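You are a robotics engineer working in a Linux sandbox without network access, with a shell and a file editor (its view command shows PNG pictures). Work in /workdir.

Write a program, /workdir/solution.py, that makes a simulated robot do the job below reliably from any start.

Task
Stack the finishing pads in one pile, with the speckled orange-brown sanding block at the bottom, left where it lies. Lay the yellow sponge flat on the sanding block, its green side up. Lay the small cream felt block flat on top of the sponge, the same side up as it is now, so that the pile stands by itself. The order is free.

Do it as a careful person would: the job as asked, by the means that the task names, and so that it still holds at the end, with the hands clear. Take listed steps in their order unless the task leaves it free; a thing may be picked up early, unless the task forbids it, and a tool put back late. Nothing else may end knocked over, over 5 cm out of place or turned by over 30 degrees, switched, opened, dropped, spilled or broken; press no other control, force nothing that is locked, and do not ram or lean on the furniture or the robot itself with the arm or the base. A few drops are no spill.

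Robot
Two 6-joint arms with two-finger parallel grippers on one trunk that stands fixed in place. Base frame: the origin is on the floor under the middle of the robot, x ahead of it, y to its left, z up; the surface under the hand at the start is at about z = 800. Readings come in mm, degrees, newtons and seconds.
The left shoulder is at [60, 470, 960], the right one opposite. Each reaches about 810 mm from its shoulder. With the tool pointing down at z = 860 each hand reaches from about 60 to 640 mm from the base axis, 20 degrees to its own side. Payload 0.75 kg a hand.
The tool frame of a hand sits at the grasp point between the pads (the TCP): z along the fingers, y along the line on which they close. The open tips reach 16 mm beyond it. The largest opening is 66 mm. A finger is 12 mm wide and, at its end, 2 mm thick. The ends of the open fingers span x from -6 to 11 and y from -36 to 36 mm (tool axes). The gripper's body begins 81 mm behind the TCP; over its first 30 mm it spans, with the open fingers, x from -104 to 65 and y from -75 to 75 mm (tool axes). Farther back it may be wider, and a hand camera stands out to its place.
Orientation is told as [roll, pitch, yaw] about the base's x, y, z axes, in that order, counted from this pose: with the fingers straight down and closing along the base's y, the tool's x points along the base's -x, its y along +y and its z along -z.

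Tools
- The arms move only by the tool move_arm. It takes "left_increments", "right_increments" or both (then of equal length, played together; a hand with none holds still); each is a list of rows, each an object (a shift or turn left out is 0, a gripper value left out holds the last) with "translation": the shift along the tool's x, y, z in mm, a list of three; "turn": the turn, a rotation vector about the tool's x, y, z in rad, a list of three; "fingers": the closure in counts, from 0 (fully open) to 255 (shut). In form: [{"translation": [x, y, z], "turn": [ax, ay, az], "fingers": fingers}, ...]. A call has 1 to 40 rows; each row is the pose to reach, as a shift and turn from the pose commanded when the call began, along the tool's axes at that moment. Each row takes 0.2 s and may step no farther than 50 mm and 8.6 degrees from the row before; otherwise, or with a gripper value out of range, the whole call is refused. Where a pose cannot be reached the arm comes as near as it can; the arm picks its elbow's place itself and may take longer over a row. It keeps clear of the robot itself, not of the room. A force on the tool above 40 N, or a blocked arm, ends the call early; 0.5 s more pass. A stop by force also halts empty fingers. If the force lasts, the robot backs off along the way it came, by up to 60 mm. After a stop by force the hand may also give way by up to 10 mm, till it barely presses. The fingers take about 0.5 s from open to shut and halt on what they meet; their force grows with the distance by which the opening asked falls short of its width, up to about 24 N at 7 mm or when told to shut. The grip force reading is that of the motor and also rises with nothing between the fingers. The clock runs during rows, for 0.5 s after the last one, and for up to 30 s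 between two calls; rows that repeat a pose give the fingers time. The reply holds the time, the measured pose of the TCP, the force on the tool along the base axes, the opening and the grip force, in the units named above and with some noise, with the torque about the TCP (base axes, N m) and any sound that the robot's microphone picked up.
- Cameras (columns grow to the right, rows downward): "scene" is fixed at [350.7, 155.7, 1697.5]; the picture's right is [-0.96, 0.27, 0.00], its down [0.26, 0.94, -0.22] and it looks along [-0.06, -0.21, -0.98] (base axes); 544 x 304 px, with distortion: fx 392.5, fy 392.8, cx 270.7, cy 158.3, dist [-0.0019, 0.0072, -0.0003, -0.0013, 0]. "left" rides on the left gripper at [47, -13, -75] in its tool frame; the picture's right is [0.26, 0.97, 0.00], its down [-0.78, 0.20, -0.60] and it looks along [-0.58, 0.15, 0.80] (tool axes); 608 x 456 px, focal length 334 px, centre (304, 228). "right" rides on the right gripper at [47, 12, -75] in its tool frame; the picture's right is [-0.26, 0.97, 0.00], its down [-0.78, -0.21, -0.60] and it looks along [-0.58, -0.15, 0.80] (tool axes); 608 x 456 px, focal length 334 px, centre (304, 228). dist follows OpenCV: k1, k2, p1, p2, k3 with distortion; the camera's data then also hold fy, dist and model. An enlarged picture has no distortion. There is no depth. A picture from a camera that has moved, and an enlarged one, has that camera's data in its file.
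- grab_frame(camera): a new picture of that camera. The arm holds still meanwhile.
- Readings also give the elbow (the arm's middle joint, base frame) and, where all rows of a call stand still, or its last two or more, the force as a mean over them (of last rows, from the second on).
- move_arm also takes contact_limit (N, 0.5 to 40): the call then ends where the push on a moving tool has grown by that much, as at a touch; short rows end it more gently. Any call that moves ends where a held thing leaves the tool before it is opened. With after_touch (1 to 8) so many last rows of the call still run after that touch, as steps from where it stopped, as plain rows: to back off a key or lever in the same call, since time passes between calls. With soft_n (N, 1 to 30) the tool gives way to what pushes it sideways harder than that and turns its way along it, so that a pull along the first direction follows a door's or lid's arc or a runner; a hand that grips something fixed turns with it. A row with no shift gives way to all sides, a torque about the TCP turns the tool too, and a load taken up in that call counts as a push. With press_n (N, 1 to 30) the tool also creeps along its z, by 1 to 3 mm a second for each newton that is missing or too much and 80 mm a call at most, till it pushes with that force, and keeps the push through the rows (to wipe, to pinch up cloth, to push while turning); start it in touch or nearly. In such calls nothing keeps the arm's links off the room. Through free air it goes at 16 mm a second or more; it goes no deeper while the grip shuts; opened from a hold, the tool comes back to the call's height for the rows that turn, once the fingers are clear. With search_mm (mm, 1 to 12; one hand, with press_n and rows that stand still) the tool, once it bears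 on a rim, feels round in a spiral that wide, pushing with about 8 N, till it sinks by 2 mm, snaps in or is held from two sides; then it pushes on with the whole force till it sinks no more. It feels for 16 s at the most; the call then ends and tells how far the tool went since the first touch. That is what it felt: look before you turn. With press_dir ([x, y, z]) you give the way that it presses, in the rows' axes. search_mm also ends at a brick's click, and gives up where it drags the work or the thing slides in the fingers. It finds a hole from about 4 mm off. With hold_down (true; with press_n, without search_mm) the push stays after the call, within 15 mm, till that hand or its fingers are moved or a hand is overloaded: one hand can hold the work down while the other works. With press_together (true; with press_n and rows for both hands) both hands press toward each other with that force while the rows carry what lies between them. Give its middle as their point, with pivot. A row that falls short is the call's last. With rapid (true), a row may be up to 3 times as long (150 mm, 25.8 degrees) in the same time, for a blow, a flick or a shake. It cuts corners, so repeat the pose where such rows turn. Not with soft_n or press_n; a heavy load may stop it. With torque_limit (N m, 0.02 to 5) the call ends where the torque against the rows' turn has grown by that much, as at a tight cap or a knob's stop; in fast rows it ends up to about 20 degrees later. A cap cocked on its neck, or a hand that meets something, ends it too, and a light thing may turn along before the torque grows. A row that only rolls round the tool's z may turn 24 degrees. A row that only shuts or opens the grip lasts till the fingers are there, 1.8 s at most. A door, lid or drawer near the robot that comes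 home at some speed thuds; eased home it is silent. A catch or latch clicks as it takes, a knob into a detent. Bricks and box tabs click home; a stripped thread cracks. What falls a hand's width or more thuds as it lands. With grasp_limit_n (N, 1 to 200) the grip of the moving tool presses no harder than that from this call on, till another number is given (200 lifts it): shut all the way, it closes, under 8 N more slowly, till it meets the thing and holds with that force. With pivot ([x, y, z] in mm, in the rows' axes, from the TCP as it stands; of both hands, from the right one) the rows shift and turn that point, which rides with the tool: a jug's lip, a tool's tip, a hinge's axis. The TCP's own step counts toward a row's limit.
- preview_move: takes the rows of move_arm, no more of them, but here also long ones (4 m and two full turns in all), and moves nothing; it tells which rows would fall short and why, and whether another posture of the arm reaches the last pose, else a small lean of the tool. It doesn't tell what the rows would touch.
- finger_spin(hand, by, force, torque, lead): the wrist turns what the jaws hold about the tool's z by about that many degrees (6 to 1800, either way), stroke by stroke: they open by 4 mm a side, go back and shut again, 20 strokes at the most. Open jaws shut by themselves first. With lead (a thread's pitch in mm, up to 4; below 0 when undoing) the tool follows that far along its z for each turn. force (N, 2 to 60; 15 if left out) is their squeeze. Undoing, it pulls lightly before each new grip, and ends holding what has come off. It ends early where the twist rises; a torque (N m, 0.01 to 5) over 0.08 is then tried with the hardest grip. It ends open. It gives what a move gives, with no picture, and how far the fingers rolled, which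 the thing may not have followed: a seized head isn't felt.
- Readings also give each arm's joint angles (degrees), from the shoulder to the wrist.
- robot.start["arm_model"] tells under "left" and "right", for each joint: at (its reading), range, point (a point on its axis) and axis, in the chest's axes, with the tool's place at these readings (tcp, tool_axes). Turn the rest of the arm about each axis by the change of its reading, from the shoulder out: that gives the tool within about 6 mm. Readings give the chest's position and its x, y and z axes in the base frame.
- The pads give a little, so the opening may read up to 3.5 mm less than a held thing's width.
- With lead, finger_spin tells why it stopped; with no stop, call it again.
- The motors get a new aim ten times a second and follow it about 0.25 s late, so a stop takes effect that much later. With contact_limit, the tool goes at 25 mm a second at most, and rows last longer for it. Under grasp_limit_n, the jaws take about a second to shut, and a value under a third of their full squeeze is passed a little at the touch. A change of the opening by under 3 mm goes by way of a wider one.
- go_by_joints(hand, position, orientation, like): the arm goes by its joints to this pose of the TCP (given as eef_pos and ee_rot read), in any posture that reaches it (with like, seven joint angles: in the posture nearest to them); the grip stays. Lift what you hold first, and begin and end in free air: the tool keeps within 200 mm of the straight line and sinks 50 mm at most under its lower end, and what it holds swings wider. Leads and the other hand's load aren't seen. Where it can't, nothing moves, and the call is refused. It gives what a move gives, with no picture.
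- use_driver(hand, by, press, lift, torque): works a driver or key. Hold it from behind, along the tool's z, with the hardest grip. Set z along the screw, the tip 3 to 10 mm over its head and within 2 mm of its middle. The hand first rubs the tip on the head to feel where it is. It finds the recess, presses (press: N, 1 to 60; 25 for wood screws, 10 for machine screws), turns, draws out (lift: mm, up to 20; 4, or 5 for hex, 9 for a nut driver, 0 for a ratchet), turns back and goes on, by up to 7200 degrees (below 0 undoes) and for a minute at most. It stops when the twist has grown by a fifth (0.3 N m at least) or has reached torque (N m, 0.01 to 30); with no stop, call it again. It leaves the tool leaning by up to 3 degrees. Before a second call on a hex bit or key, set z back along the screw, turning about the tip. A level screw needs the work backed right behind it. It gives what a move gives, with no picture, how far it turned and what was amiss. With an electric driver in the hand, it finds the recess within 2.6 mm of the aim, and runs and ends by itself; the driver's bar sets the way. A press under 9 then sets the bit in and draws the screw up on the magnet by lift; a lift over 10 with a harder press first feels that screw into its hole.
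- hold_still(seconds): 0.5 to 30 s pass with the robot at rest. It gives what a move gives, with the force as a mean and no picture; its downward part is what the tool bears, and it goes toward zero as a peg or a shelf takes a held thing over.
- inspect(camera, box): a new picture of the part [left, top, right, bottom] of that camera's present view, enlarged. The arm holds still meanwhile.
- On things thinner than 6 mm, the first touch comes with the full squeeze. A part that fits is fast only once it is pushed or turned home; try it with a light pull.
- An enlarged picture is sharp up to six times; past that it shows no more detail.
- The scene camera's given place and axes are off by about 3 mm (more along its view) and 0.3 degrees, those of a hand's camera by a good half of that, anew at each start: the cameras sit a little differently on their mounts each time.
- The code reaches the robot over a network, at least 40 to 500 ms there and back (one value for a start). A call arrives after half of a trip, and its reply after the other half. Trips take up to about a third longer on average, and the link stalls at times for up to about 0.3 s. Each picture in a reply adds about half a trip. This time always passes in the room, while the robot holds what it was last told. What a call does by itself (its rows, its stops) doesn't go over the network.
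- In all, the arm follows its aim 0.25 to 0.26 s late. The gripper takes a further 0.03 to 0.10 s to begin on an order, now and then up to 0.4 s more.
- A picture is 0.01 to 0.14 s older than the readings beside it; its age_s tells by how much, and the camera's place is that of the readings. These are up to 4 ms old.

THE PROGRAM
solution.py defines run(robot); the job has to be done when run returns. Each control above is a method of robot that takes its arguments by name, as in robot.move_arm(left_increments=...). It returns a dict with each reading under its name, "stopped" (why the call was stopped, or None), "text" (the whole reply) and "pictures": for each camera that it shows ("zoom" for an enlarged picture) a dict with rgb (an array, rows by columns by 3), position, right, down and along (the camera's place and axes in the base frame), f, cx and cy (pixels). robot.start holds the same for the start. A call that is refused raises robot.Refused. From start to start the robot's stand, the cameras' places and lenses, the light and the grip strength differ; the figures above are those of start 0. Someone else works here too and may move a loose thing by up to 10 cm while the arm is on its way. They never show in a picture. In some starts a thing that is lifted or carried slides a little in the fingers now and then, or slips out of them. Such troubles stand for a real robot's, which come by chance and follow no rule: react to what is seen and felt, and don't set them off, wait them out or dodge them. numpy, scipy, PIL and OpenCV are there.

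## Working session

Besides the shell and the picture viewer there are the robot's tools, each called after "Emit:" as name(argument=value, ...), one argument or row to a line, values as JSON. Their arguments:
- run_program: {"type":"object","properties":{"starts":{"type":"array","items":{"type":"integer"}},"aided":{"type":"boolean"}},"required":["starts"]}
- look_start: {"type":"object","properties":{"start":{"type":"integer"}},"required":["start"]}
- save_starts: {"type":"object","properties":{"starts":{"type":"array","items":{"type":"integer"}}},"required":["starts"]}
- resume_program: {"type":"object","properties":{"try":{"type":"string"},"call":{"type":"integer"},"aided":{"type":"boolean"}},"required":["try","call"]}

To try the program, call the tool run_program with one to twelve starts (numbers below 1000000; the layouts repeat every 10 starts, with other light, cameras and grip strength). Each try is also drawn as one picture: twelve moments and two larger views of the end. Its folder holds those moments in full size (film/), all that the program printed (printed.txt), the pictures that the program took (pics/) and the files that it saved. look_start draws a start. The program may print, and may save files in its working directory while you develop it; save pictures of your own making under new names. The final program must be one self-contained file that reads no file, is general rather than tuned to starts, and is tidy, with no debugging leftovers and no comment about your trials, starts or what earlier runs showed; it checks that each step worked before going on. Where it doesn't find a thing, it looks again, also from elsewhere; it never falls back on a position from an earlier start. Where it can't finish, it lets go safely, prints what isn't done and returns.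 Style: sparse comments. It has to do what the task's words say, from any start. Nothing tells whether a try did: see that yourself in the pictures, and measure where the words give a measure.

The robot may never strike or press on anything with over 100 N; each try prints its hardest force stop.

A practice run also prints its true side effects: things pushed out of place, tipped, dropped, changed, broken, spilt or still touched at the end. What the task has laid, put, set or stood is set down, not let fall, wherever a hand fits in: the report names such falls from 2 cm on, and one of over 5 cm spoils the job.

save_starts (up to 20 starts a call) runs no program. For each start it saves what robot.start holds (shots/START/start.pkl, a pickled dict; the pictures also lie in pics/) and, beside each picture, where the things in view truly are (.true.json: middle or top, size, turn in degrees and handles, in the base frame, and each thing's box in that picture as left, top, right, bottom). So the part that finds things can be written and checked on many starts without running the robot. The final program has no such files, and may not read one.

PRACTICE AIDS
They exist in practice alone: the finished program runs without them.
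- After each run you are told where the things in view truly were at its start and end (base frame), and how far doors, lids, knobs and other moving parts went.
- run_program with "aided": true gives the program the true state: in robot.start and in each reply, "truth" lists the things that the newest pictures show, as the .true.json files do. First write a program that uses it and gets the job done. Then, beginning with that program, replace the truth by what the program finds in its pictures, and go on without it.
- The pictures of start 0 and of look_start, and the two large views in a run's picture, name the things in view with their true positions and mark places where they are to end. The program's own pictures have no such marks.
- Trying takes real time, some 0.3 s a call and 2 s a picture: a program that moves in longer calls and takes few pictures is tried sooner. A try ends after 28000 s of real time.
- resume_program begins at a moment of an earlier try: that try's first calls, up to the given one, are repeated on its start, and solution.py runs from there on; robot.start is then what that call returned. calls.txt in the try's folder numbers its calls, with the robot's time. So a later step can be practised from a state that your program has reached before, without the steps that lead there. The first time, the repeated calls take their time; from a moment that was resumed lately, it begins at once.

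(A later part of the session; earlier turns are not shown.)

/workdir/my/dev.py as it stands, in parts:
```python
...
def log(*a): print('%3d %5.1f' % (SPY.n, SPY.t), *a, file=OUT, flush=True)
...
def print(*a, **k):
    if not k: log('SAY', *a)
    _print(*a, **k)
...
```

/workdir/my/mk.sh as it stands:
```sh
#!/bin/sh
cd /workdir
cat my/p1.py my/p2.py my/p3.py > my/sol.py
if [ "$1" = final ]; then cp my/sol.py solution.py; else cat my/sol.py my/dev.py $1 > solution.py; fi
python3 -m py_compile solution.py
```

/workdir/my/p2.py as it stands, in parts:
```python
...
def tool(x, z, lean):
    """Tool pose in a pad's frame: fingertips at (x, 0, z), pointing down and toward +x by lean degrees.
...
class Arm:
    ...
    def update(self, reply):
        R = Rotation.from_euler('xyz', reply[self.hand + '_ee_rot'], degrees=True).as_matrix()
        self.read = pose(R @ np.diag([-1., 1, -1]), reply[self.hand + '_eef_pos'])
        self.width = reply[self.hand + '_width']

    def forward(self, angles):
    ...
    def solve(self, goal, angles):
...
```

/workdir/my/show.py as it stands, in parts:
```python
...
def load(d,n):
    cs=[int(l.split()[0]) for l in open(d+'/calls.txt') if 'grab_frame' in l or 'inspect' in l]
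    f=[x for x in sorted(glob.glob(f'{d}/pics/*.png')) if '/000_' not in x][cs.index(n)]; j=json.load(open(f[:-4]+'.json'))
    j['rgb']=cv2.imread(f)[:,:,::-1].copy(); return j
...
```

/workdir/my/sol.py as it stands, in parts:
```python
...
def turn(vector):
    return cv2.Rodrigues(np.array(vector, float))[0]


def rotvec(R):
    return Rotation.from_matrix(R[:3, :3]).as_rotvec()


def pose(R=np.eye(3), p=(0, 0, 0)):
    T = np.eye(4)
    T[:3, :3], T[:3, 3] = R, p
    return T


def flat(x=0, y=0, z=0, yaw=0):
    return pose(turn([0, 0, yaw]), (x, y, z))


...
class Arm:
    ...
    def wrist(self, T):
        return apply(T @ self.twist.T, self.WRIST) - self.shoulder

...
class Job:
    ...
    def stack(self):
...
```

Emit:
run_program(
  starts=[0,1,2],
  aided=true,
)

```text
start 0: the program ran to its end; ended at 71 s after 51 calls; force stops 0; side effects: none; picture: runs/011_start0/film.png
truly, at the start (base frame, mm): sponge middle [435.0, -180.0, 816.0]; sanding block middle [435.0, 0.0, 815.0], turned -90.0 degrees; hard felt polishing block middle [435.0, 180.0, 811.0], turned -90.0 degrees; left long clamp screw handle middle [651.0, 232.0, 852.0], turned to 0.0 degrees (shut -3888.0, open 216.0); right long clamp screw handle middle [656.0, -77.0, 852.0], turned to -0.0 degrees (shut -3024.0, open 1080.0); left long clamp clutch tab middle [689.0, 267.0, 853.0], turned to -0.0 degrees (shut 0.0, open 9.0); pine scrap middle [590.0, -280.0, 809.0], turned -20.0 degrees; battery pack middle [525.0, -406.0, 826.0], turned -90.0 degrees; left long clamp sliding jaw middle [704.0, 284.0, 853.0], slid to 876.5 (shut 68.0, open 1000.0)
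truly, at the end (base frame, mm): sponge middle [413.0, 12.0, 846.0]; sanding block middle [427.0, 3.0, 815.0], turned -91.0 degrees; hard felt polishing block middle [439.0, -5.0, 873.0], turned -90.0 degrees; right long clamp screw handle middle [656.0, -77.0, 852.0], turned to -0.0 degrees (shut -3024.0, open 1080.0); battery pack middle [525.0, -406.0, 826.0], turned -90.0 degrees; right long clamp clutch tab middle [700.0, -127.0, 853.0], turned to -0.0 degrees (shut 0.0, open 9.0); right long clamp sliding jaw middle [715.0, -142.0, 853.0], slid to 871.4 (shut 68.0, open 1000.0); left long clamp screw handle middle [651.0, 232.0, 852.0], turned to 0.0 degrees (shut -3888.0, open 216.0); pine scrap middle [590.0, -280.0, 809.0], turned -20.0 degrees; right long clamp swivel pad middle [762.0, -85.0, 852.0], slid to -0.0 (shut -21.0, open 8.0); near cross clamp middle [799.0, -225.0, 837.0], turned -90.0 degrees; driver trigger middle [624.0, -422.0, 826.0], slid to -0.0 (shut 0.0, open 8.0); cordless driver middle [618.0, -410.0, 826.0], turned -90.0 degrees; near cross clamp sliding jaw middle [779.0, -178.0, 837.0], slid to 458.2 (shut 68.0, open 1000.0); corner block middle [834.0, -72.0, 838.0], turned 0.0 degrees; near cross clamp clutch tab middle [795.0, -193.0, 837.0], turned to -0.0 degrees (shut 0.0, open 9.0)
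truly, parts that move: left long clamp screw handle turns from -3888 (shut) to 216 (open) degrees: 0 at the start, 0 to 0 on the way, 0 at the end; right long clamp screw handle turns from -3024 (shut) to 1080 (open) degrees: -0 at the start, -0 to -0 on the way, -0 at the end; left long clamp clutch tab turns from 0 (shut) to 9 (open) degrees: -0 at the start, -0 to -0 on the way, -0 at the end; left long clamp sliding jaw slides from 68 (shut) to 1000 (open) mm: 876.5 at the start, 876.5 to 876.5 on the way, 876.5 at the end; driver trigger slides from 0 (shut) to 8 (open) mm: -0 at the start, -0 to -0 on the way, -0 at the end; driver chuck turns from 0 (shut) to 360 (open) degrees: 0 at the start, 0 to 0 on the way, 0 at the end; right long clamp clutch tab turns from 0 (shut) to 9 (open) degrees: -0 at the start, -0 to -0 on the way, -0 at the end; right long clamp sliding jaw slides from 68 (shut) to 1000 (open) mm: 871.4 at the start, 871.4 to 871.4 on the way, 871.4 at the end
The pile is not finished.

start 1: the program ran to its end; ended at 75 s after 55 calls; force stops 0; side effects: none; picture: runs/011_start1/film.png
truly, at the start (base frame, mm): sponge middle [485.0, -230.0, 816.0]; sanding block middle [485.0, -50.0, 815.0], turned -90.0 degrees; hard felt polishing block middle [485.0, 130.0, 811.0], turned -90.0 degrees; battery pack middle [575.0, -456.0, 826.0], turned -90.0 degrees; pine scrap middle [640.0, -330.0, 809.0], turned -20.0 degrees; left long clamp screw handle middle [701.0, 182.0, 852.0], turned to 0.0 degrees (shut -3888.0, open 216.0); right long clamp screw handle middle [706.0, -127.0, 852.0], turned to -0.0 degrees (shut -3024.0, open 1080.0); left long clamp clutch tab middle [739.0, 217.0, 853.0], turned to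 -0.0 degrees (shut 0.0, open 9.0)
truly, at the end (base frame, mm): sponge middle [490.0, -51.0, 846.0]; sanding block middle [485.0, -50.0, 815.0], turned -90.0 degrees; hard felt polishing block middle [490.0, -54.0, 873.0], turned -74.0 degrees; right long clamp screw handle middle [706.0, -127.0, 852.0], turned to -0.0 degrees (shut -3024.0, open 1080.0); right long clamp clutch tab middle [750.0, -177.0, 853.0], turned to -0.0 degrees (shut 0.0, open 9.0); right long clamp sliding jaw middle [765.0, -192.0, 853.0], slid to 871.4 (shut 68.0, open 1000.0); battery pack middle [575.0, -456.0, 826.0], turned -90.0 degrees; right long clamp swivel pad middle [812.0, -135.0, 852.0], slid to -0.0 (shut -21.0, open 8.0); pine scrap middle [640.0, -330.0, 809.0], turned -20.0 degrees; near cross clamp middle [849.0, -275.0, 837.0], turned -90.0 degrees; near cross clamp sliding jaw middle [829.0, -228.0, 837.0], slid to 458.2 (shut 68.0, open 1000.0); corner block middle [884.0, -122.0, 838.0], turned 0.0 degrees
truly, parts that move: left long clamp screw handle turns from -3888 (shut) to 216 (open) degrees: 0 at the start, 0 to 0 on the way, 0 at the end; right long clamp screw handle turns from -3024 (shut) to 1080 (open) degrees: -0 at the start, -0 to -0 on the way, -0 at the end; left long clamp clutch tab turns from 0 (shut) to 9 (open) degrees: -0 at the start, -0 to -0 on the way, -0 at the end; right long clamp clutch tab turns from 0 (shut) to 9 (open) degrees: -0 at the start, -0 to -0 on the way, -0 at the end; right long clamp sliding jaw slides from 68 (shut) to 1000 (open) mm: 871.4 at the start, 871.4 to 871.4 on the way, 871.4 at the end; right long clamp swivel pad slides from -21 (shut) to 8 (open) mm: -0 at the start, -0 to -0 on the way, -0 at the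 end; left long clamp sliding jaw slides from 68 (shut) to 1000 (open) mm: 876.5 at the start, 876.5 to 876.5 on the way, 876.5 at the end; left long clamp swivel pad slides from -27 (shut) to 2 (open) mm: 0 at the start, 0 to 0 on the way, 0 at the end
the felt block has been moved
The pile is not finished.

start 2: the program ran to its end; ended at 75 s after 55 calls; force stops 0; side effects: sponge tipped; sponge doesn't lie flat; picture: runs/011_start2/film.png
truly, at the start (base frame, mm): sponge middle [435.0, -230.0, 816.0]; sanding block middle [435.0, -50.0, 815.0], turned -90.0 degrees; hard felt polishing block middle [435.0, 130.0, 811.0], turned -90.0 degrees; battery pack middle [525.0, -456.0, 826.0], turned -90.0 degrees; pine scrap middle [590.0, -330.0, 809.0], turned -20.0 degrees; cordless driver middle [618.0, -460.0, 826.0], turned -90.0 degrees; driver trigger middle [624.0, -472.0, 826.0], slid to -0.0 (shut 0.0, open 8.0); right long clamp screw handle middle [656.0, -127.0, 852.0], turned to -0.0 degrees (shut -3024.0, open 1080.0); right long clamp clutch tab middle [700.0, -177.0, 853.0], turned to -0.0 degrees (shut 0.0, open 9.0); right long clamp sliding jaw middle [715.0, -192.0, 853.0], slid to 871.4 (shut 68.0, open 1000.0); left long clamp screw handle middle [651.0, 182.0, 852.0], turned to 0.0 degrees (shut -3888.0, open 216.0); near cross clamp sliding jaw middle [779.0, -228.0, 837.0], slid to 458.2 (shut 68.0, open 1000.0); left long clamp clutch tab middle [689.0, 217.0, 853.0], turned to -0.0 degrees (shut 0.0, open 9.0); near cross clamp clutch tab middle [795.0, -243.0, 837.0], turned to -0.0 degrees (shut 0.0, open 9.0); right long clamp swivel pad middle [762.0, -135.0, 852.0], slid to -0.0 (shut -21.0, open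 8.0); left long clamp sliding jaw middle [704.0, 234.0, 853.0], slid to 876.5 (shut 68.0, open 1000.0)
truly, at the end (base frame, mm): sponge middle [371.0, -93.0, 831.0]; sanding block middle [435.0, -50.0, 815.0], turned -90.0 degrees; hard felt polishing block middle [436.0, -49.0, 841.0], turned -92.0 degrees; right long clamp screw handle middle [656.0, -127.0, 852.0], turned to -0.0 degrees (shut -3024.0, open 1080.0); battery pack middle [525.0, -456.0, 826.0], turned -90.0 degrees; right long clamp clutch tab middle [700.0, -177.0, 853.0], turned to -0.0 degrees (shut 0.0, open 9.0); left long clamp screw handle middle [651.0, 182.0, 852.0], turned to 0.0 degrees (shut -3888.0, open 216.0); right long clamp sliding jaw middle [715.0, -192.0, 853.0], slid to 871.4 (shut 68.0, open 1000.0); right long clamp swivel pad middle [762.0, -135.0, 852.0], slid to -0.0 (shut -21.0, open 8.0); pine scrap middle [590.0, -330.0, 809.0], turned -20.0 degrees; near cross clamp middle [799.0, -275.0, 837.0], turned -90.0 degrees; left long clamp clutch tab middle [689.0, 217.0, 853.0], turned to -0.0 degrees (shut 0.0, open 9.0); left long clamp sliding jaw middle [704.0, 234.0, 853.0], slid to 876.5 (shut 68.0, open 1000.0); left long clamp swivel pad middle [758.0, 176.0, 852.0], slid to 0.0 (shut -27.0, open 2.0); near cross clamp sliding jaw middle [779.0, -228.0, 837.0], slid to 458.2 (shut 68.0, open 1000.0); corner block middle [834.0, -122.0, 838.0], turned 0.0 degrees
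truly, parts that move: driver trigger slides from 0 (shut) to 8 (open) mm: -0 at the start, -0 to -0 on the way, -0 at the end; right long clamp screw handle turns from -3024 (shut) to 1080 (open) degrees: -0 at the start, -0 to -0 on the way, -0 at the end; right long clamp clutch tab turns from 0 (shut) to 9 (open) degrees: -0 at the start, -0 to -0 on the way, -0 at the end; right long clamp sliding jaw slides from 68 (shut) to 1000 (open) mm: 871.4 at the start, 871.4 to 871.4 on the way, 871.4 at the end; left long clamp screw handle turns from -3888 (shut) to 216 (open) degrees: 0 at the start, 0 to 0 on the way, 0 at the end; near cross clamp sliding jaw slides from 68 (shut) to 1000 (open) mm: 458.2 at the start, 458.2 to 458.2 on the way, 458.2 at the end; left long clamp clutch tab turns from 0 (shut) to 9 (open) degrees: -0 at the start, -0 to -0 on the way, -0 at the end; near cross clamp clutch tab turns from 0 (shut) to 9 (open) degrees: -0 at the start, -0 to -0 on the way, -0 at the end
the felt block has been moved
The pile is not finished.
```

```bash
cd /workdir; for n in 0 1 2; do echo == $n; awk '$1>=42' runs/011_start$n/out.txt | grep -v search | cut -c1-150; done
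```

```text
== 0
 42  60.0 in_hand  cream m0.67 s0.79 c0.75 at [435. 173. 830.] d [-1.7 -0.4 -0.7] [ 0.9 -1.1  0.3] err [-2. -5. -2.]
 43  64.1       truth hard f [451.0, -6.0, 880.0] -91.0 2 []
 43  64.1    miss left transfer [-0.5  1.6 -2.4] [ 0.3 -0.6 -0.3] stretch 565
 44  64.1 in_hand  cream m0.85 s0.80 c0.90 at [448. -17. 881.] d [-0.1 -0.2 -0.4] [-1.3 -1.8 -0.1] err [ -3. -10.   1.]
 44  64.1 transfer green m0.86 s0.36 c0.00 at [433. -14. 844.] d [ 1.9 -0.4  1. ] [ 0.1  0.3 -1.1] err [ -7. -13.  -2.]
 45  65.3       truth sponge [431.0, 1.0, 846.0]   [833, 859, 859, 833]
 45  65.3       truth hard f [438.0, -2.0, 873.0] -91.0 1 []
 45  65.3    miss left transfer [ 0.6  0.6 -4.2] [-0.3 -0.6 -0.3] stretch 555
 46  66.3       truth sponge [418.0, 8.0, 846.0]   [833, 858, 859, 833]
 46  66.3       truth sandin [431.0, 2.0, 815.0] -91.0 0 []
 46  66.3       truth hard f [439.0, -3.0, 872.0] -90.0 1 []
 46  66.3    miss left transfer [1.2 0.4 4.1] [ 0.7  0.1 -0.2] stretch 551
 47  67.6       truth sponge [413.0, 12.0, 846.0]   [859, 833, 833, 859]
 47  67.6       truth sandin [427.0, 3.0, 815.0] -91.0 0 []
 47  67.6       truth hard f [439.0, -5.0, 873.0] -90.0 6 []
 48  68.4    miss left transfer [ 0.9 -1.3  4.5] [0.5 0.1 0.1] stretch 552
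 49  70.0    miss left transfer [ 0.4 -1.6  4.7] [0.2 0.3 0.2] stretch 562
 51  71.2 examine  cream m0.97 s1.00 c1.00 at [440. -17. 882.] d [ 5.2  6.3 11.7] [-2.5 -7.1  1.3] err [  1. -12.   9.]
 51  71.2    twist [-0.5 -6.6  0.4] shift [ 0.1 -1.2  0.9] 0.97
 51  71.2 SAY The pile is not finished.
== 1
 42  59.9 in_hand  cream m0.84 s0.74 c0.89 at [495. 134. 836.] d [ 2.9  1.2 -1.1] [-0.6 -0.9 -0.5] err [8. 4. 6.]
 43  64.0       truth hard f [504.0, -54.0, 887.0] -73.0 3 []
 44  64.0 in_hand  cream m0.88 s0.74 c0.85 at [507. -47. 890.] d [-0.9 -0.3  0.9] [ 1.2 -0.9  1. ] err [3. 7. 3.]
 44  64.0 transfer green m0.79 s0.41 c1.00 at [494. -43. 849.] d [-5.8  0.3 -1.4] [-0.1  0.7  0.1] err [4. 8. 3.]
 45  65.2       truth hard f [491.0, -53.0, 876.0] -74.0 3 []
 45  65.2    miss left transfer [ 0.7  1.2 -4.9] [ 0.  -0.7  0. ] stretch 571
 46  66.2       truth hard f [490.0, -54.0, 874.0] -74.0 2 []
 51  71.1 examine  cream m0.86 s1.00 c1.00 at [482. -46. 876.] d [ -6.3 -10.7  -1.7] [18.5 -0.6 -2.2] err [-8.  8.  3.]
 51  71.1    twist [-0.9 -3.3  3.9] shift [ 1.6 -0.2 -1.7] 0.98
 51  71.1 SAY the felt block has been moved
 55  75.2 SAY The pile is not finished.
== 2
 42  58.8 in_hand  cream m0.78 s0.79 c0.88 at [433. 128. 829.] d [ 2.8 -0.9 -2. ] [ 0.3 -6.3  0.4] err [-2. -1. -6.]
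 43  63.0       truth hard f [452.0, -55.0, 888.0] -90.0 8 []
 44  63.0 in_hand  cream m0.73 s0.80 c0.98 at [451. -59. 885.] d [-0.4 -0.2  0.6] [ 1.4 -1.   0.7] err [-2. -4. -3.]
 44  63.0 transfer green m0.82 s0.31 c1.00 at [434. -57. 843.] d [ 1.3 -0.8 -1.5] [ 0.5 -0.3  0.7] err [-3. -5. -3.]
 45  64.4       truth sponge [423.0, -61.0, 846.0]   [858, 834, 834, 859]
 45  64.4       truth hard f [442.0, -50.0, 878.0] -91.0 10 []
 45  64.4    miss left transfer [ 4.4  0.8 -4.2] [ 0.7 -0.2 -0.5] stretch 585
 46  66.0       truth sponge [371.0, -93.0, 831.0]   [839, 839, 823, 823]
 46  66.0       truth hard f [436.0, -50.0, 873.0] -91.0 10 []
 47  67.4       truth hard f [436.0, -49.0, 841.0] -92.0 0 []
 48  68.2    miss left transfer [-0.5 -0.9  4.1] [ 0. -0.  0.] stretch 584
 49  69.8    miss left transfer [-0.1 -1.2  2. ] [-0.1 -0.1  0.1] stretch 592
 51  71.0 examine  cream m0.96 s1.00 c1.00 at [438. -55. 852.] d [ -0.6   2.9 -20.2] [-4.  15.6 -3. ] err [ 2. -6. 11.]
 51  71.0    twist [-0.8  0.4 -1.5] shift [0.1 0.3 1.1] 1.00
 51  71.0 SAY the felt block has been moved
 55  75.1    miss right rise [-1.6 -0.5  2.5] [-0.5  0.1 -0.2] stretch 320
 55  75.1 SAY The pile is not finished.
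```

```bash
cd /workdir && python3 my/show.py runs/011_start0 42 44 51; mv my/a.png my/b.png;  python3 my/show.py runs/011_start1 42 44 51; python3 - <<'E'
import cv2,numpy as np
cv2.imwrite('/workdir/my/a.png',np.vstack([cv2.imread('/workdir/my/b.png'),cv2.imread('/workdir/my/a.png')]))
E
cat > my/t7.py <<'E'
import sys,pickle,glob; sys.path.insert(0,'my')
from sol import *
np.set_printoptions(suppress=True,precision=2,linewidth=200)
d=sys.argv[1]
for m in pickle.load(open(d+'/moves.pkl','rb')):
    print(m['n'],m['hand'][0],m['step'],'q',np.degrees(m['act'][1:3]).round(),'mv',np.degrees(m['act']-m['before']).round(1),'lag',np.degrees(m['cmd']-m['act']),m['way'])
E
python3 my/t7.py runs/011_start0
```

```text
1 l 26 q [-25. 127.] mv [-41.1 -45.   49.4  21.4  -8.8  43.6] lag [ 0.54 -0.57  0.29 -0.65 -0.09  1.26] [0 0 1 1 1 1]
2 r 26 q [-25. 127.] mv [-38.7 -31.4  51.2  21.3 -24.2  46.2] lag [ 0.43 -0.85  0.25 -0.57 -0.34  1.15] [0 0 1 1 0 1]
4 r 26 q [38. 66.] mv [ 33.9  62.2 -61.1   5.6 -18.5  28.8] lag [ 0.19  1.   -1.47  0.09  0.76  0.27] [1 1 0 0 1 1]
6 r 26 q [ 18. 100.] mv [-18.4 -20.   34.9  14.8  -2.6 -30.6] lag [-0.2  -1.56  0.44  0.19  0.16 -0.23] [0 0 1 1 1 0]
8 r 26 q [ 22. 103.] mv [-1.1  4.   2.2  2.5 -6.  -4.6] lag [-0.05  0.81  0.15 -0.15 -0.5   0.09] [0 1 1 1 0 0]
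10 r 8 q [29. 97.] mv [ 6.8  6.8 -5.6  0.7 -6.4  3.5] lag [ 0.16  0.45 -0.12 -0.39 -0.86  0.49] [1 1 0 0 0 1]
12 r 8 q [32. 99.] mv [-0.2  3.   2.2  4.5 -3.9 -5.9] lag [-0.04  0.62  0.1  -0.99 -0.24  0.8 ] [0 1 1 1 0 0]
14 r 3 q [ 31. 101.] mv [-1.5 -0.8  1.6 -0.3  0.9 -0.5] lag [-0.22 -1.76  0.53 -0.5   0.08  0.  ] [0 0 1 0 1 0]
16 r 8 q [ 28. 100.] mv [-0.  -2.5 -0.3 -2.3  2.   3.8] lag [-0.03 -1.62 -0.59 -0.66  0.34  0.45] [0 0 0 0 1 1]
18 r 15 q [43. 67.] mv [ 15.2  14.2 -33.4 -18.6   7.2  34. ] lag [ 0.29  0.53 -0.52 -0.54  0.1   0.53] [1 1 0 0 1 1]
20 r 8 q [55. 41.] mv [  4.4  12.3 -26.  -14.2  18.   13.4] lag [ 0.13  0.31 -0.19 -0.11  0.04  0.18] [1 1 0 0 1 1]
21 r 3 q [56. 41.] mv [-0.2  0.7 -0.  -0.4 -0.6  0.1] lag [-0.04 -0.21  1.46  0.21 -1.21 -0.23] [0 1 1 1 0 0]
23 r 4 q [61. 30.] mv [  0.9   5.6 -10.7  -0.9   4.8   2.3] lag [ 0.25  0.14  0.28 -0.13 -0.34  0.24] [1 1 0 0 1 1]
24 r 8 q [60. 28.] mv [ 0.  -1.2 -2.2 -0.7  4.4  1.1] lag [ 0.11 -3.62  2.16  0.22 -1.44 -0.07] [1 0 0 0 1 1]
25 r 26 q [34. 63.] mv [ -6.  -25.9  34.6  12.  -16.5 -11.9] lag [-0.16 -2.19  0.67  0.36 -0.33 -0.11] [0 0 1 1 0 0]
27 r 26 q [-27. 129.] mv [-35.2 -61.   65.8  -1.1  14.6 -31.9] lag [ 0.48 -0.9   0.25 -1.02  0.24  0.94] [0 0 1 0 1 0]
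29 l 26 q [42. 48.] mv [ 34.6  66.6 -78.6  -3.9  -1.7  38.1] lag [ 0.28  0.96 -0.79 -0.03 -0.12  0.11] [1 1 0 0 1 1]
31 l 26 q [17. 98.] mv [-14.8 -25.4  51.2   7.7 -22.3 -29.8] lag [-0.18 -1.36  0.46 -0.07 -0.34 -0.24] [0 0 1 1 0 0]
33 l 26 q [23. 98.] mv [-0.   5.6 -0.2  1.7 -3.4 -1.2] lag [ 0.34  0.64 -0.45 -0.3  -0.61  0.25] [1 1 0 1 0 0]
35 l 8 q [ 25. 101.] mv [-1.   2.   3.2  3.2 -4.5 -4.9] lag [-0.22  0.7   0.4  -0.43 -0.11  0.33] [0 1 1 1 0 0]
37 l 8 q [ 28. 102.] mv [-0.2  3.4  1.6  2.9 -3.9 -4.2] lag [-0.26  0.87  0.24 -0.42 -0.04  0.32] [0 1 1 1 0 0]
39 l 3 q [ 28. 102.] mv [-0.2 -0.1  0.6  0.8 -0.3 -1.2] lag [-0.14 -1.52  0.61 -0.26 -0.67 -0.1 ] [0 0 1 1 0 0]
41 l 8 q [ 26. 102.] mv [-0.1 -2.3 -0.8 -1.1  2.5  2.1] lag [-0.07 -1.58 -0.6  -1.11  0.23  0.93] [0 0 0 0 1 1]
43 l 15 q [49. 48.] mv [ 16.5  22.8 -53.3 -16.   25.2  34.6] lag [ 0.12  1.05 -1.33 -0.22  0.5   0.2 ] [1 1 0 0 1 1]
45 l 8 q [47. 54.] mv [ 1.2 -2.9  6.6 -1.8 -3.1  0.5] lag [ 0.18 -2.23  0.96 -0.09 -0.67 -0.08] [1 0 1 0 0 1]
46 l 3 q [46. 55.] mv [ 0.1 -0.8  1.9 -0.  -2.2 -0.2] lag [ 0.15 -1.53  0.53  0.06 -0.23 -0.25] [1 0 1 1 0 0]
48 l 4 q [45. 55.] mv [ 0.1 -0.2 -0.6 -0.4  0.4  0.4] lag [ 0.06 -1.93 -0.64 -0.02  0.2  -0.04] [1 0 0 1 1 1]
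49 l 8 q [44. 50.] mv [ 0.1 -1.3 -4.6 -0.6  5.3  1.4] lag [ 0.11 -2.04 -0.45 -0.13  0.07  0.25] [1 0 0 0 1 1]
50 l 26 q [40. 46.] mv [-0.5 -3.9 -4.3  1.2  6.7  1.3] lag [-0.29 -1.52 -1.11  0.29  0.48  0.28] [0 0 0 1 1 1]
```

View /workdir/my/a.png

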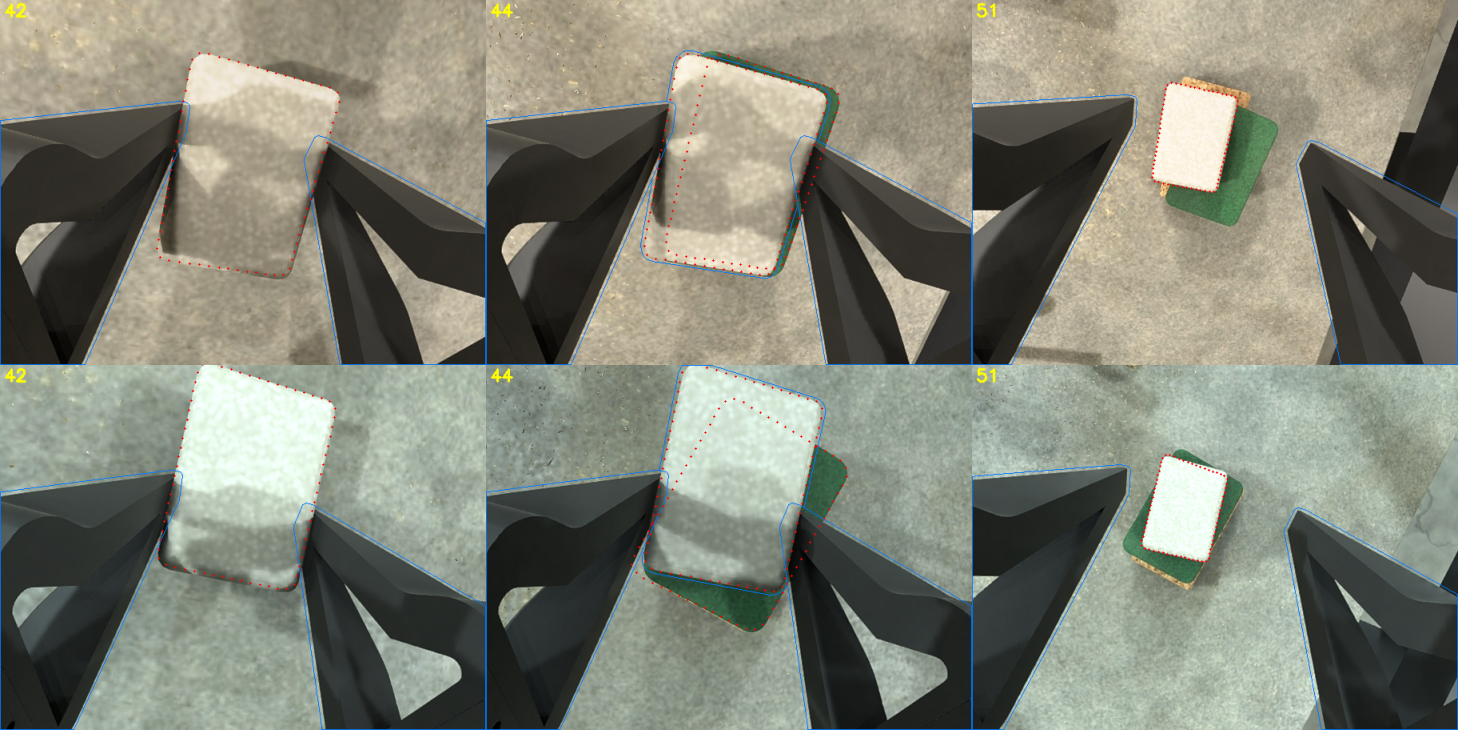

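```bash
cd /workdir && cat > my/exp2.py <<'E'

def run(robot):
    rng=np.random.default_rng(1); L=[]
    a=Arm(robot,'left')
    def raw(goal,n,rest):
        A=a.command; w,d=rotvec(goal@inv(A)),goal[:3,3]-A[:3,3]
        n=max(n,int(max(norm(d)/25,np.degrees(norm(w))/5))+1)
        rows=[inv(A)@pose(turn(w*k/n)@A[:3,:3],A[:3,3]+d*k/n) for k in range(1,n+1)]; rows+=rows[-1:]*rest
        r=robot.move_arm(left_increments=[{'translation':T[:3,3].tolist(),'turn':rotvec(T).tolist()} for T in rows]); a.update(r); a.command=goal
        L.append(dict(cmd=goal,read=a.read,q=r['left_joint angles'],n=n,rest=rest))
    for (x,y,lean) in ((435,180,28),(435,60,30),(435,-40,35),(470,-45,35),(380,250,25)):
        P=flat(x,y,925,-np.pi/2)@tool(0,0,lean); raw(P,1,0); raw(P,1,0); raw(P,2,0)
        q0=a.solve(P,a.solve(a.read,a.angles)); a.angles=q0
        for k in range(8):
            s=rng.choice([-1,1],6) if k%2==0 else -s
            raw(a.forward(q0+np.radians(2.5)*s*[.5,1,1,1,1,1])[0],3,2 if k<4 else 0)
    pickle.dump((L,{k:v for k,v in robot.start.items() if k!='pictures'}),open('log.pkl','wb'))
E
my/mk.sh my/exp2.py
```

```text
(no output)
```

Emit:
run_program(
  starts=[0,3],
  aided=true,
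)

```text
start 0: the program ran to its end; ended at 78 s after 55 calls; force stops 0; side effects: none; picture: runs/012_start0/film.png
truly, at the start (base frame, mm): sponge middle [435.0, -180.0, 816.0]; sanding block middle [435.0, 0.0, 815.0], turned -90.0 degrees; hard felt polishing block middle [435.0, 180.0, 811.0], turned -90.0 degrees; left long clamp screw handle middle [651.0, 232.0, 852.0], turned to 0.0 degrees (shut -3888.0, open 216.0); right long clamp screw handle middle [656.0, -77.0, 852.0], turned to -0.0 degrees (shut -3024.0, open 1080.0); left long clamp clutch tab middle [689.0, 267.0, 853.0], turned to -0.0 degrees (shut 0.0, open 9.0); pine scrap middle [590.0, -280.0, 809.0], turned -20.0 degrees; battery pack middle [525.0, -406.0, 826.0], turned -90.0 degrees; left long clamp sliding jaw middle [704.0, 284.0, 853.0], slid to 876.5 (shut 68.0, open 1000.0)
truly, at the end (base frame, mm): sponge middle [435.0, -180.0, 816.0]; sanding block middle [435.0, 0.0, 815.0], turned -90.0 degrees; hard felt polishing block middle [435.0, 180.0, 811.0], turned -90.0 degrees; left long clamp screw handle middle [651.0, 232.0, 852.0], turned to 0.0 degrees (shut -3888.0, open 216.0); left long clamp clutch tab middle [689.0, 267.0, 853.0], turned to -0.0 degrees (shut 0.0, open 9.0); left long clamp sliding jaw middle [704.0, 284.0, 853.0], slid to 876.5 (shut 68.0, open 1000.0); left long clamp swivel pad middle [758.0, 226.0, 852.0], slid to 0.0 (shut -27.0, open 2.0); pine scrap middle [590.0, -280.0, 809.0], turned -20.0 degrees; battery pack middle [525.0, -406.0, 826.0], turned -90.0 degrees; right long clamp screw handle middle [656.0, -77.0, 852.0], turned to -0.0 degrees (shut -3024.0, open 1080.0); jig right wing cam middle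 [763.0, 464.0, 833.0], turned to 0.0 degrees (shut 0.0, open 80.0); corner block middle [834.0, 216.0, 838.0], turned -90.0 degrees
truly, parts that move: left long clamp screw handle turns from -3888 (shut) to 216 (open) degrees: 0 at the start, 0 to 0 on the way, 0 at the end; right long clamp screw handle turns from -3024 (shut) to 1080 (open) degrees: -0 at the start, -0 to -0 on the way, -0 at the end; left long clamp clutch tab turns from 0 (shut) to 9 (open) degrees: -0 at the start, -0 to -0 on the way, -0 at the end; left long clamp sliding jaw slides from 68 (shut) to 1000 (open) mm: 876.5 at the start, 876.5 to 876.5 on the way, 876.5 at the end; left long clamp swivel pad slides from -27 (shut) to 2 (open) mm: 0 at the start, 0 to 0 on the way, 0 at the end; right long clamp clutch tab turns from 0 (shut) to 9 (open) degrees: -0 at the start, -0 to -0 on the way, -0 at the end; right long clamp swivel pad slides from -21 (shut) to 8 (open) mm: -0 at the start, -0 to -0 on the way, -0 at the end; right long clamp sliding jaw slides from 68 (shut) to 1000 (open) mm: 871.4 at the start, 871.4 to 871.4 on the way, 871.4 at the end

start 3: the program ran to its end; ended at 96 s after 55 calls; force stops 0; side effects: none; picture: runs/012_start3/film.png
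truly, at the start (base frame, mm): sponge middle [435.0, -180.0, 816.0]; sanding block middle [435.0, 0.0, 815.0], turned -90.0 degrees; hard felt polishing block middle [435.0, 180.0, 811.0], turned -90.0 degrees; left long clamp screw handle middle [651.0, 232.0, 852.0], turned to 0.0 degrees (shut -3888.0, open 216.0); pine scrap middle [590.0, -280.0, 809.0], turned -20.0 degrees; battery pack middle [525.0, -406.0, 826.0], turned -90.0 degrees; right long clamp screw handle middle [656.0, -77.0, 852.0], turned to -0.0 degrees (shut -3024.0, open 1080.0); left long clamp clutch tab middle [689.0, 267.0, 853.0], turned to -0.0 degrees (shut 0.0, open 9.0); right long clamp clutch tab middle [700.0, -127.0, 853.0], turned to -0.0 degrees (shut 0.0, open 9.0); left long clamp sliding jaw middle [704.0, 284.0, 853.0], slid to 876.5 (shut 68.0, open 1000.0); right long clamp sliding jaw middle [715.0, -142.0, 853.0], slid to 871.4 (shut 68.0, open 1000.0)
truly, at the end (base frame, mm): sponge middle [435.0, -180.0, 816.0]; sanding block middle [435.0, 0.0, 815.0], turned -90.0 degrees; hard felt polishing block middle [435.0, 180.0, 811.0], turned -90.0 degrees; left long clamp screw handle middle [651.0, 232.0, 852.0], turned to 0.0 degrees (shut -3888.0, open 216.0); left long clamp clutch tab middle [689.0, 267.0, 853.0], turned to -0.0 degrees (shut 0.0, open 9.0); left long clamp sliding jaw middle [704.0, 284.0, 853.0], slid to 876.5 (shut 68.0, open 1000.0); pine scrap middle [590.0, -280.0, 809.0], turned -20.0 degrees; left long clamp swivel pad middle [758.0, 226.0, 852.0], slid to 0.0 (shut -27.0, open 2.0); battery pack middle [525.0, -406.0, 826.0], turned -90.0 degrees; right long clamp screw handle middle [656.0, -77.0, 852.0], turned to -0.0 degrees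 (shut -3024.0, open 1080.0); right long clamp clutch tab middle [700.0, -127.0, 853.0], turned to -0.0 degrees (shut 0.0, open 9.0); corner block middle [834.0, 216.0, 838.0], turned -90.0 degrees; right long clamp sliding jaw middle [715.0, -142.0, 853.0], slid to 871.4 (shut 68.0, open 1000.0)
truly, parts that move: left long clamp screw handle turns from -3888 (shut) to 216 (open) degrees: 0 at the start, 0 to 0 on the way, 0 at the end; right long clamp screw handle turns from -3024 (shut) to 1080 (open) degrees: -0 at the start, -0 to -0 on the way, -0 at the end; left long clamp clutch tab turns from 0 (shut) to 9 (open) degrees: -0 at the start, -0 to -0 on the way, -0 at the end; right long clamp clutch tab turns from 0 (shut) to 9 (open) degrees: -0 at the start, -0 to -0 on the way, -0 at the end; left long clamp sliding jaw slides from 68 (shut) to 1000 (open) mm: 876.5 at the start, 876.5 to 876.5 on the way, 876.5 at the end; right long clamp sliding jaw slides from 68 (shut) to 1000 (open) mm: 871.4 at the start, 871.4 to 871.4 on the way, 871.4 at the end; left long clamp swivel pad slides from -27 (shut) to 2 (open) mm: 0 at the start, 0 to 0 on the way, 0 at the end; right long clamp swivel pad slides from -21 (shut) to 8 (open) mm: -0 at the start, -0 to -0 on the way, -0 at the end
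```

```bash
cd /workdir && cat > my/t8.py <<'E'
import sys,pickle,glob; sys.path.insert(0,'my')
from sol import *
np.set_printoptions(suppress=True,precision=2,linewidth=200,formatter={'float':lambda x:'%5.2f'%x})
n=int(sys.argv[1])
L,st=pickle.load(open(f'runs/012_start{n}/log.pkl','rb'))
class R: pass
r=R(); r.start=pickle.load(open(f'shots/{n}/start.pkl','rb')); a=Arm(r,'left')
if len(sys.argv)>2: print(st['arm_model']['left'])
prev=None
for m in L[:44]:
    q=np.radians(m['q'])[Arm.JOINTS]; e=a.forward(q)[0][:3,3]-m['read'][:3,3]
    qa=a.solve(m['read'],q); qc=a.solve(m['cmd'],qa)
    mv=''.join('0' if prev is None or abs(x)<.1 else '+' if x>0 else '-' for x in np.degrees(qa-(qa if prev is None else prev))); prev=qa
    print(m['rest'],'q',np.round(np.degrees(q[1:5])).astype(int),'fkerr %.1f'%norm(e),mv,'lag',np.degrees(qc-qa))
E
python3 my/t8.py 3 v
```

```text
{'at': [51.88, 16.74, 0.0, 74.29, -0.02, 89.74, 51.8], 'range': [[-175.0, 175.0], [-104.0, 70.0], [0.0, 0.0], [2.0, 178.0], [-175.0, 175.0], [-105.0, 126.0], [-175.0, 175.0]], 'point': [[60.0, 470.0, -48.0], [60.0, 470.0, 0.0], [60.0, 470.0, 0.0], [148.5, 357.2, 270.1], [272.0, 199.8, 266.5], [333.7, 121.2, 264.7], [332.9, 122.3, 160.0]], 'axis': [[0.0, 0.0, -1.0], [0.7867, 0.6173, 0.0], [0.0, 0.0, 0.0], [0.7867, 0.6173, 0.0], [-0.6172, 0.7866, 0.018], [0.7867, 0.6173, 0.0004], [0.008, -0.0108, 0.9999]], 'slides': [False, False, False, False, False, False, False], 'tcp': [332.2, 123.3, 65.0], 'tool_axes': [[-1.0, 0.0005, 0.0072], [0.0006, 0.9999, 0.0108], [-0.0072, 0.0108, -0.9999]]}
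0 q [17 95 30 58] fkerr 0.2 000000 lag [-0.06 -0.21  0.50 -0.14 -0.67  0.43]
0 q [17 96 30 58] fkerr 0.3 00+0-0 lag [-0.08 -0.19  0.20 -0.20 -0.33  0.38]
0 q [17 96 30 58] fkerr 0.2 000000 lag [-0.05 -0.22  0.21 -0.22 -0.37  0.34]
2 q [19 98 33 55] fkerr 0.5 -+++-- lag [-0.07  0.60  0.07 -0.42 -0.13  0.54]
2 q [15 94 28 60] fkerr 0.7 +---++ lag [ 0.21 -1.19 -0.59 -0.62  0.03  0.53]
2 q [18 94 28 60] fkerr 0.4 0+--0- lag [ 0.19  0.88 -0.43 -0.51 -0.07  0.25]
2 q [16 98 33 56] fkerr 0.2 --++-+ lag [-0.01 -1.31  0.30 -0.40 -0.47  0.40]
0 q [18 94 28 60] fkerr 0.4 0+--++ lag [ 0.08  0.73 -0.60 -0.62  0.11  0.29]
0 q [16 98 32 56] fkerr 0.4 +-++-- lag [ 0.21 -1.44  0.47  0.01 -0.55 -0.24]
0 q [15 98 33 60] fkerr 0.4 --++++ lag [ 0.02 -1.21  0.13 -0.55  0.16  0.82]
0 q [18 94 28 55] fkerr 1.0 ++---- lag [ 0.14  0.83 -0.80 -0.63 -0.23  0.05]
0 q [28 78 28 57] fkerr 0.5 ++-0++ lag [ 0.11  0.77 -0.52 -0.19 -0.00  0.01]
0 q [28 78 28 57] fkerr 0.9 ++--++ lag [-0.02  0.59 -0.21 -0.04 -0.15 -0.32]
0 q [28 78 28 57] fkerr 0.4 000000 lag [-0.03  0.57 -0.16 -0.02 -0.17 -0.35]
2 q [27 76 30 55] fkerr 0.0 +--+-- lag [ 0.30 -1.43 -0.61 -0.38 -0.21  0.23]
2 q [30 80 25 59] fkerr 0.5 -++-++ lag [-0.35  0.79  0.03 -0.11  0.47  0.17]
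2 q [27 80 25 55] fkerr 0.4 ---0-- lag [-0.03 -1.66  0.18 -0.05 -0.56  0.17]
2 q [30 76 30 59] fkerr 0.6 ++-+++ lag [ 0.06  0.67 -0.58  0.08  0.32  0.42]
0 q [28 80 26 55] fkerr 0.6 0-+--+ lag [ 0.04 -1.70  0.56 -0.49 -0.62  0.05]
0 q [30 76 30 59] fkerr 0.6 -+-++- lag [-0.03  0.69 -0.70 -0.29  0.28  0.39]
0 q [27 76 26 55] fkerr 0.5 -----+ lag [ 0.08 -1.37 -0.57 -0.66 -0.84  0.39]
0 q [30 80 30 60] fkerr 0.5 +++++- lag [ 0.47  0.70  0.48 -0.02  0.00  0.08]
0 q [40 58 28 58] fkerr 0.3 ++---+ lag [ 0.23  0.66 -0.32 -0.22 -0.50  0.00]
0 q [41 57 28 58] fkerr 0.5 ++--00 lag [ 0.10  0.55 -0.06  0.16 -0.41 -0.03]
0 q [41 57 28 58] fkerr 0.7 000000 lag [ 0.09  0.51  0.02  0.18 -0.44 -0.07]
2 q [43 55 30 56] fkerr 0.2 ++-+-+ lag [ 0.17  0.77 -0.69  0.22 -0.21  0.08]
2 q [40 60 26 60] fkerr 0.3 --+-+- lag [-0.07 -1.70  0.04 -0.15  0.25  0.04]
2 q [40 60 26 56] fkerr 0.8 +-0--+ lag [ 0.20 -1.59 -0.03  0.06 -0.52 -0.13]
2 q [43 55 30 61] fkerr 0.4 -+-++- lag [-0.09  0.41 -0.17  0.13  0.09 -0.11]
0 q [43 55 26 56] fkerr 0.6 0+---+ lag [-0.05  0.24  0.19 -0.48 -0.45  0.66]
0 q [41 60 30 60] fkerr 0.3 +-+++- lag [ 0.06 -1.88  0.34  0.35  0.11 -0.20]
0 q [43 56 30 60] fkerr 0.4 -+-+-+ lag [-0.27  0.83 -1.01  0.07  0.21  0.37]
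0 q [41 59 26 56] fkerr 0.5 +-+--- lag [ 0.12 -2.21  1.25  0.08 -1.00 -0.69]
0 q [49 42 27 65] fkerr 0.6 -+-+++ lag [-0.15  0.48 -0.45  0.15  0.14  0.05]
0 q [50 41 27 66] fkerr 0.4 0+-0+0 lag [-0.14  0.27  0.03  0.07 -0.09  0.06]
0 q [50 41 27 66] fkerr 0.4 00-000 lag [-0.12  0.22  0.15  0.08 -0.15  0.04]
2 q [50 43 29 68] fkerr 0.4 -0+++- lag [-0.17 -2.22  0.75  0.30 -0.12 -0.47]
2 q [52 39 25 64] fkerr 0.5 ++---+ lag [ 0.07  0.24  0.02 -0.33 -0.39  0.00]
2 q [50 38 29 68] fkerr 0.5 ---+++ lag [-0.18 -2.25  0.56  0.32 -0.23 -0.23]
2 q [53 42 25 64] fkerr 0.3 +++--- lag [ 0.09 -0.22  1.49  0.05 -1.12 -0.54]
0 q [53 44 25 63] fkerr 0.7 -0+0-+ lag [-0.15 -0.23  0.21 -0.02 -0.16  0.16]
0 q [50 38 29 68] fkerr 0.3 +--++- lag [ 0.17 -2.43  0.73  0.38 -0.33 -0.43]
0 q [52 42 30 68] fkerr 0.5 0+++++ lag [ 0.11 -0.06  1.50  0.18 -0.51 -0.23]
0 q [50 38 25 64] fkerr 0.4 ------ lag [ 0.01 -2.58  0.76 -0.29 -1.11 -0.26]
```

```bash
cd /workdir && cat > my/t8.py <<'E'
import sys,pickle,glob; sys.path.insert(0,'my')
from sol import *
from scipy.optimize import least_squares
np.set_printoptions(suppress=True,precision=2,linewidth=200,formatter={'float':lambda x:'%5.2f'%x})
for n in (0,3):
    L,st=pickle.load(open(f'runs/012_start{n}/log.pkl','rb'))
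    class R: pass
    r=R(); r.start=pickle.load(open(f'shots/{n}/start.pkl','rb')); a=Arm(r,'left'); R0=a.read
    D=[]; prev=None
    for m in L:
        q=np.radians(m['q'])[Arm.JOINTS]; qa=a.solve(m['read'],q)
        mv=np.zeros(6) if prev is None else np.degrees(qa-prev); prev=qa
        if abs(mv).max()>1 and abs(mv).max()<8: D.append((m,qa,mv))
    def lags(x):
        C0=pose(turn(np.radians(x[3:6]))@R0[:3,:3],R0[:3,3]+x[:3])
        return np.array([np.degrees(a.solve(C0@inv(R0)@m['cmd'],qa)-qa) for m,qa,mv in D])
    MV=np.array([d[2] for d in D]); S=np.sign(MV); W=abs(MV)>.4
    rr=np.array([np.hypot(*a.wrist(d[0]['read'])[:2])/500-1 for d in D])
    def res(x,show=False):
        G=lags(x); out=[]
        for j in range(6):
            A=np.c_[S[:,j]] if j not in (1,2) else np.c_[S[:,j],np.ones(len(D)),rr,rr*S[:,j]] if j==1 else np.c_[S[:,j],np.ones(len(D))]
            c=np.linalg.lstsq(A[W[:,j]],G[W[:,j],j],rcond=None)[0]; e=(G[:,j]-A@c)*W[:,j]; out.append(e)
            if show: print(j,c,'rms %.2f'%e[W[:,j]].std())
        return np.r_[np.concatenate(out),x*.05]
    s=least_squares(res,np.zeros(6),diff_step=None,x_scale=1,jac=lambda x:np.stack([(res(x+e)-res(x))/.1 for e in .1*np.eye(6)],1),max_nfev=5)
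    print(n,s.x,st['left_ee_rot']); res(s.x,True)
    G=lags(s.x)
    if n==3:
      for (m,qa,mv),g in list(zip(D,G))[:32]: print(m['rest'],''.join('0' if abs(x)<.4 else '+' if x>0 else '-' for x in mv),g)
E
python3 my/t8.py
```

```text
0 [ 0.84 -0.46  9.78 -0.93 -0.93 -0.11] [0.5, 0.4, 0.0]
0 [ 0.13] rms 0.08
1 [ 1.17 -1.50 -1.97  0.74] rms 0.15
2 [ 0.41 -0.55] rms 0.33
3 [ 0.18] rms 0.18
4 [ 0.21] rms 0.24
5 [ 0.19] rms 0.20
3 [ 0.35 -0.01  8.73 -0.90 -0.86 -0.13] [0.6, 0.4, 0.0]
0 [ 0.15] rms 0.09
1 [ 1.16 -1.34 -1.54  0.96] rms 0.21
2 [ 0.44 -0.60] rms 0.38
3 [ 0.18] rms 0.19
4 [ 0.30] rms 0.25
5 [ 0.18] rms 0.23
2 -+++-- [-0.14 -0.14 -0.43  0.08  0.13  0.20]
2 +---++ [ 0.08 -1.94 -1.06 -0.15  0.22  0.18]
2 0+000- [ 0.10  0.13 -0.93 -0.07  0.15 -0.06]
2 --++-+ [-0.13 -2.04 -0.17  0.14 -0.22  0.02]
0 0+--+0 [-0.02  0.01 -1.11 -0.12  0.35 -0.04]
0 +-++-- [ 0.10 -2.19  0.01  0.49 -0.32 -0.60]
0 -00+++ [-0.10 -1.94 -0.33 -0.05  0.40  0.46]
0 ++---- [ 0.05  0.08 -1.30 -0.15 -0.01 -0.28]
2 +--+-- [ 0.25 -2.23 -1.15 -0.20 -0.01  0.09]
2 -++-++ [-0.39 -0.01 -0.55  0.09  0.70  0.02]
2 0-00-- [-0.08 -2.46 -0.36  0.19 -0.37 -0.02]
2 ++-+++ [ 0.03 -0.12 -1.17  0.22  0.54  0.31]
0 0-+--0 [-0.01 -2.51  0.03 -0.30 -0.43 -0.11]
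0 -+-++- [-0.07 -0.09 -1.30 -0.09  0.52  0.28]
0 0-0--+ [ 0.02 -2.16 -1.12 -0.40 -0.64  0.21]
0 +++++- [ 0.44 -0.11 -0.08  0.11  0.22 -0.03]
2 ++-+-+ [ 0.17  0.05 -1.49  0.16  0.10  0.13]
2 --+-+- [-0.08 -2.45 -0.68 -0.11  0.52  0.01]
2 +000-+ [ 0.20 -2.35 -0.73  0.04 -0.26 -0.15]
2 -+-++- [-0.09 -0.30 -1.00  0.13  0.41 -0.07]
0 000--+ [-0.05 -0.46 -0.64 -0.46 -0.12  0.67]
0 +-+++- [ 0.06 -2.64 -0.36  0.32  0.36 -0.20]
0 -+-00+ [-0.27  0.13 -1.84  0.07  0.54  0.41]
0 +-+--- [ 0.12 -2.97  0.55  0.06 -0.75 -0.71]
2 -0+++- [-0.18 -2.78 -0.36  0.35  0.33 -0.37]
2 ++---+ [ 0.07 -0.23 -1.29 -0.35  0.15  0.13]
2 ---++0 [-0.19 -2.73 -0.71  0.37  0.28 -0.08]
2 +++--- [ 0.09 -0.78  0.35  0.03 -0.64 -0.45]
0 -0+0-+ [-0.15 -0.77 -0.97  0.01  0.33  0.25]
0 +--++- [ 0.17 -2.93 -0.51  0.37  0.16 -0.28]
0 0++00+ [ 0.11 -0.62  0.35  0.15 -0.04 -0.10]
0 ------ [-0.01 -3.06 -0.51 -0.24 -0.59 -0.16]
```

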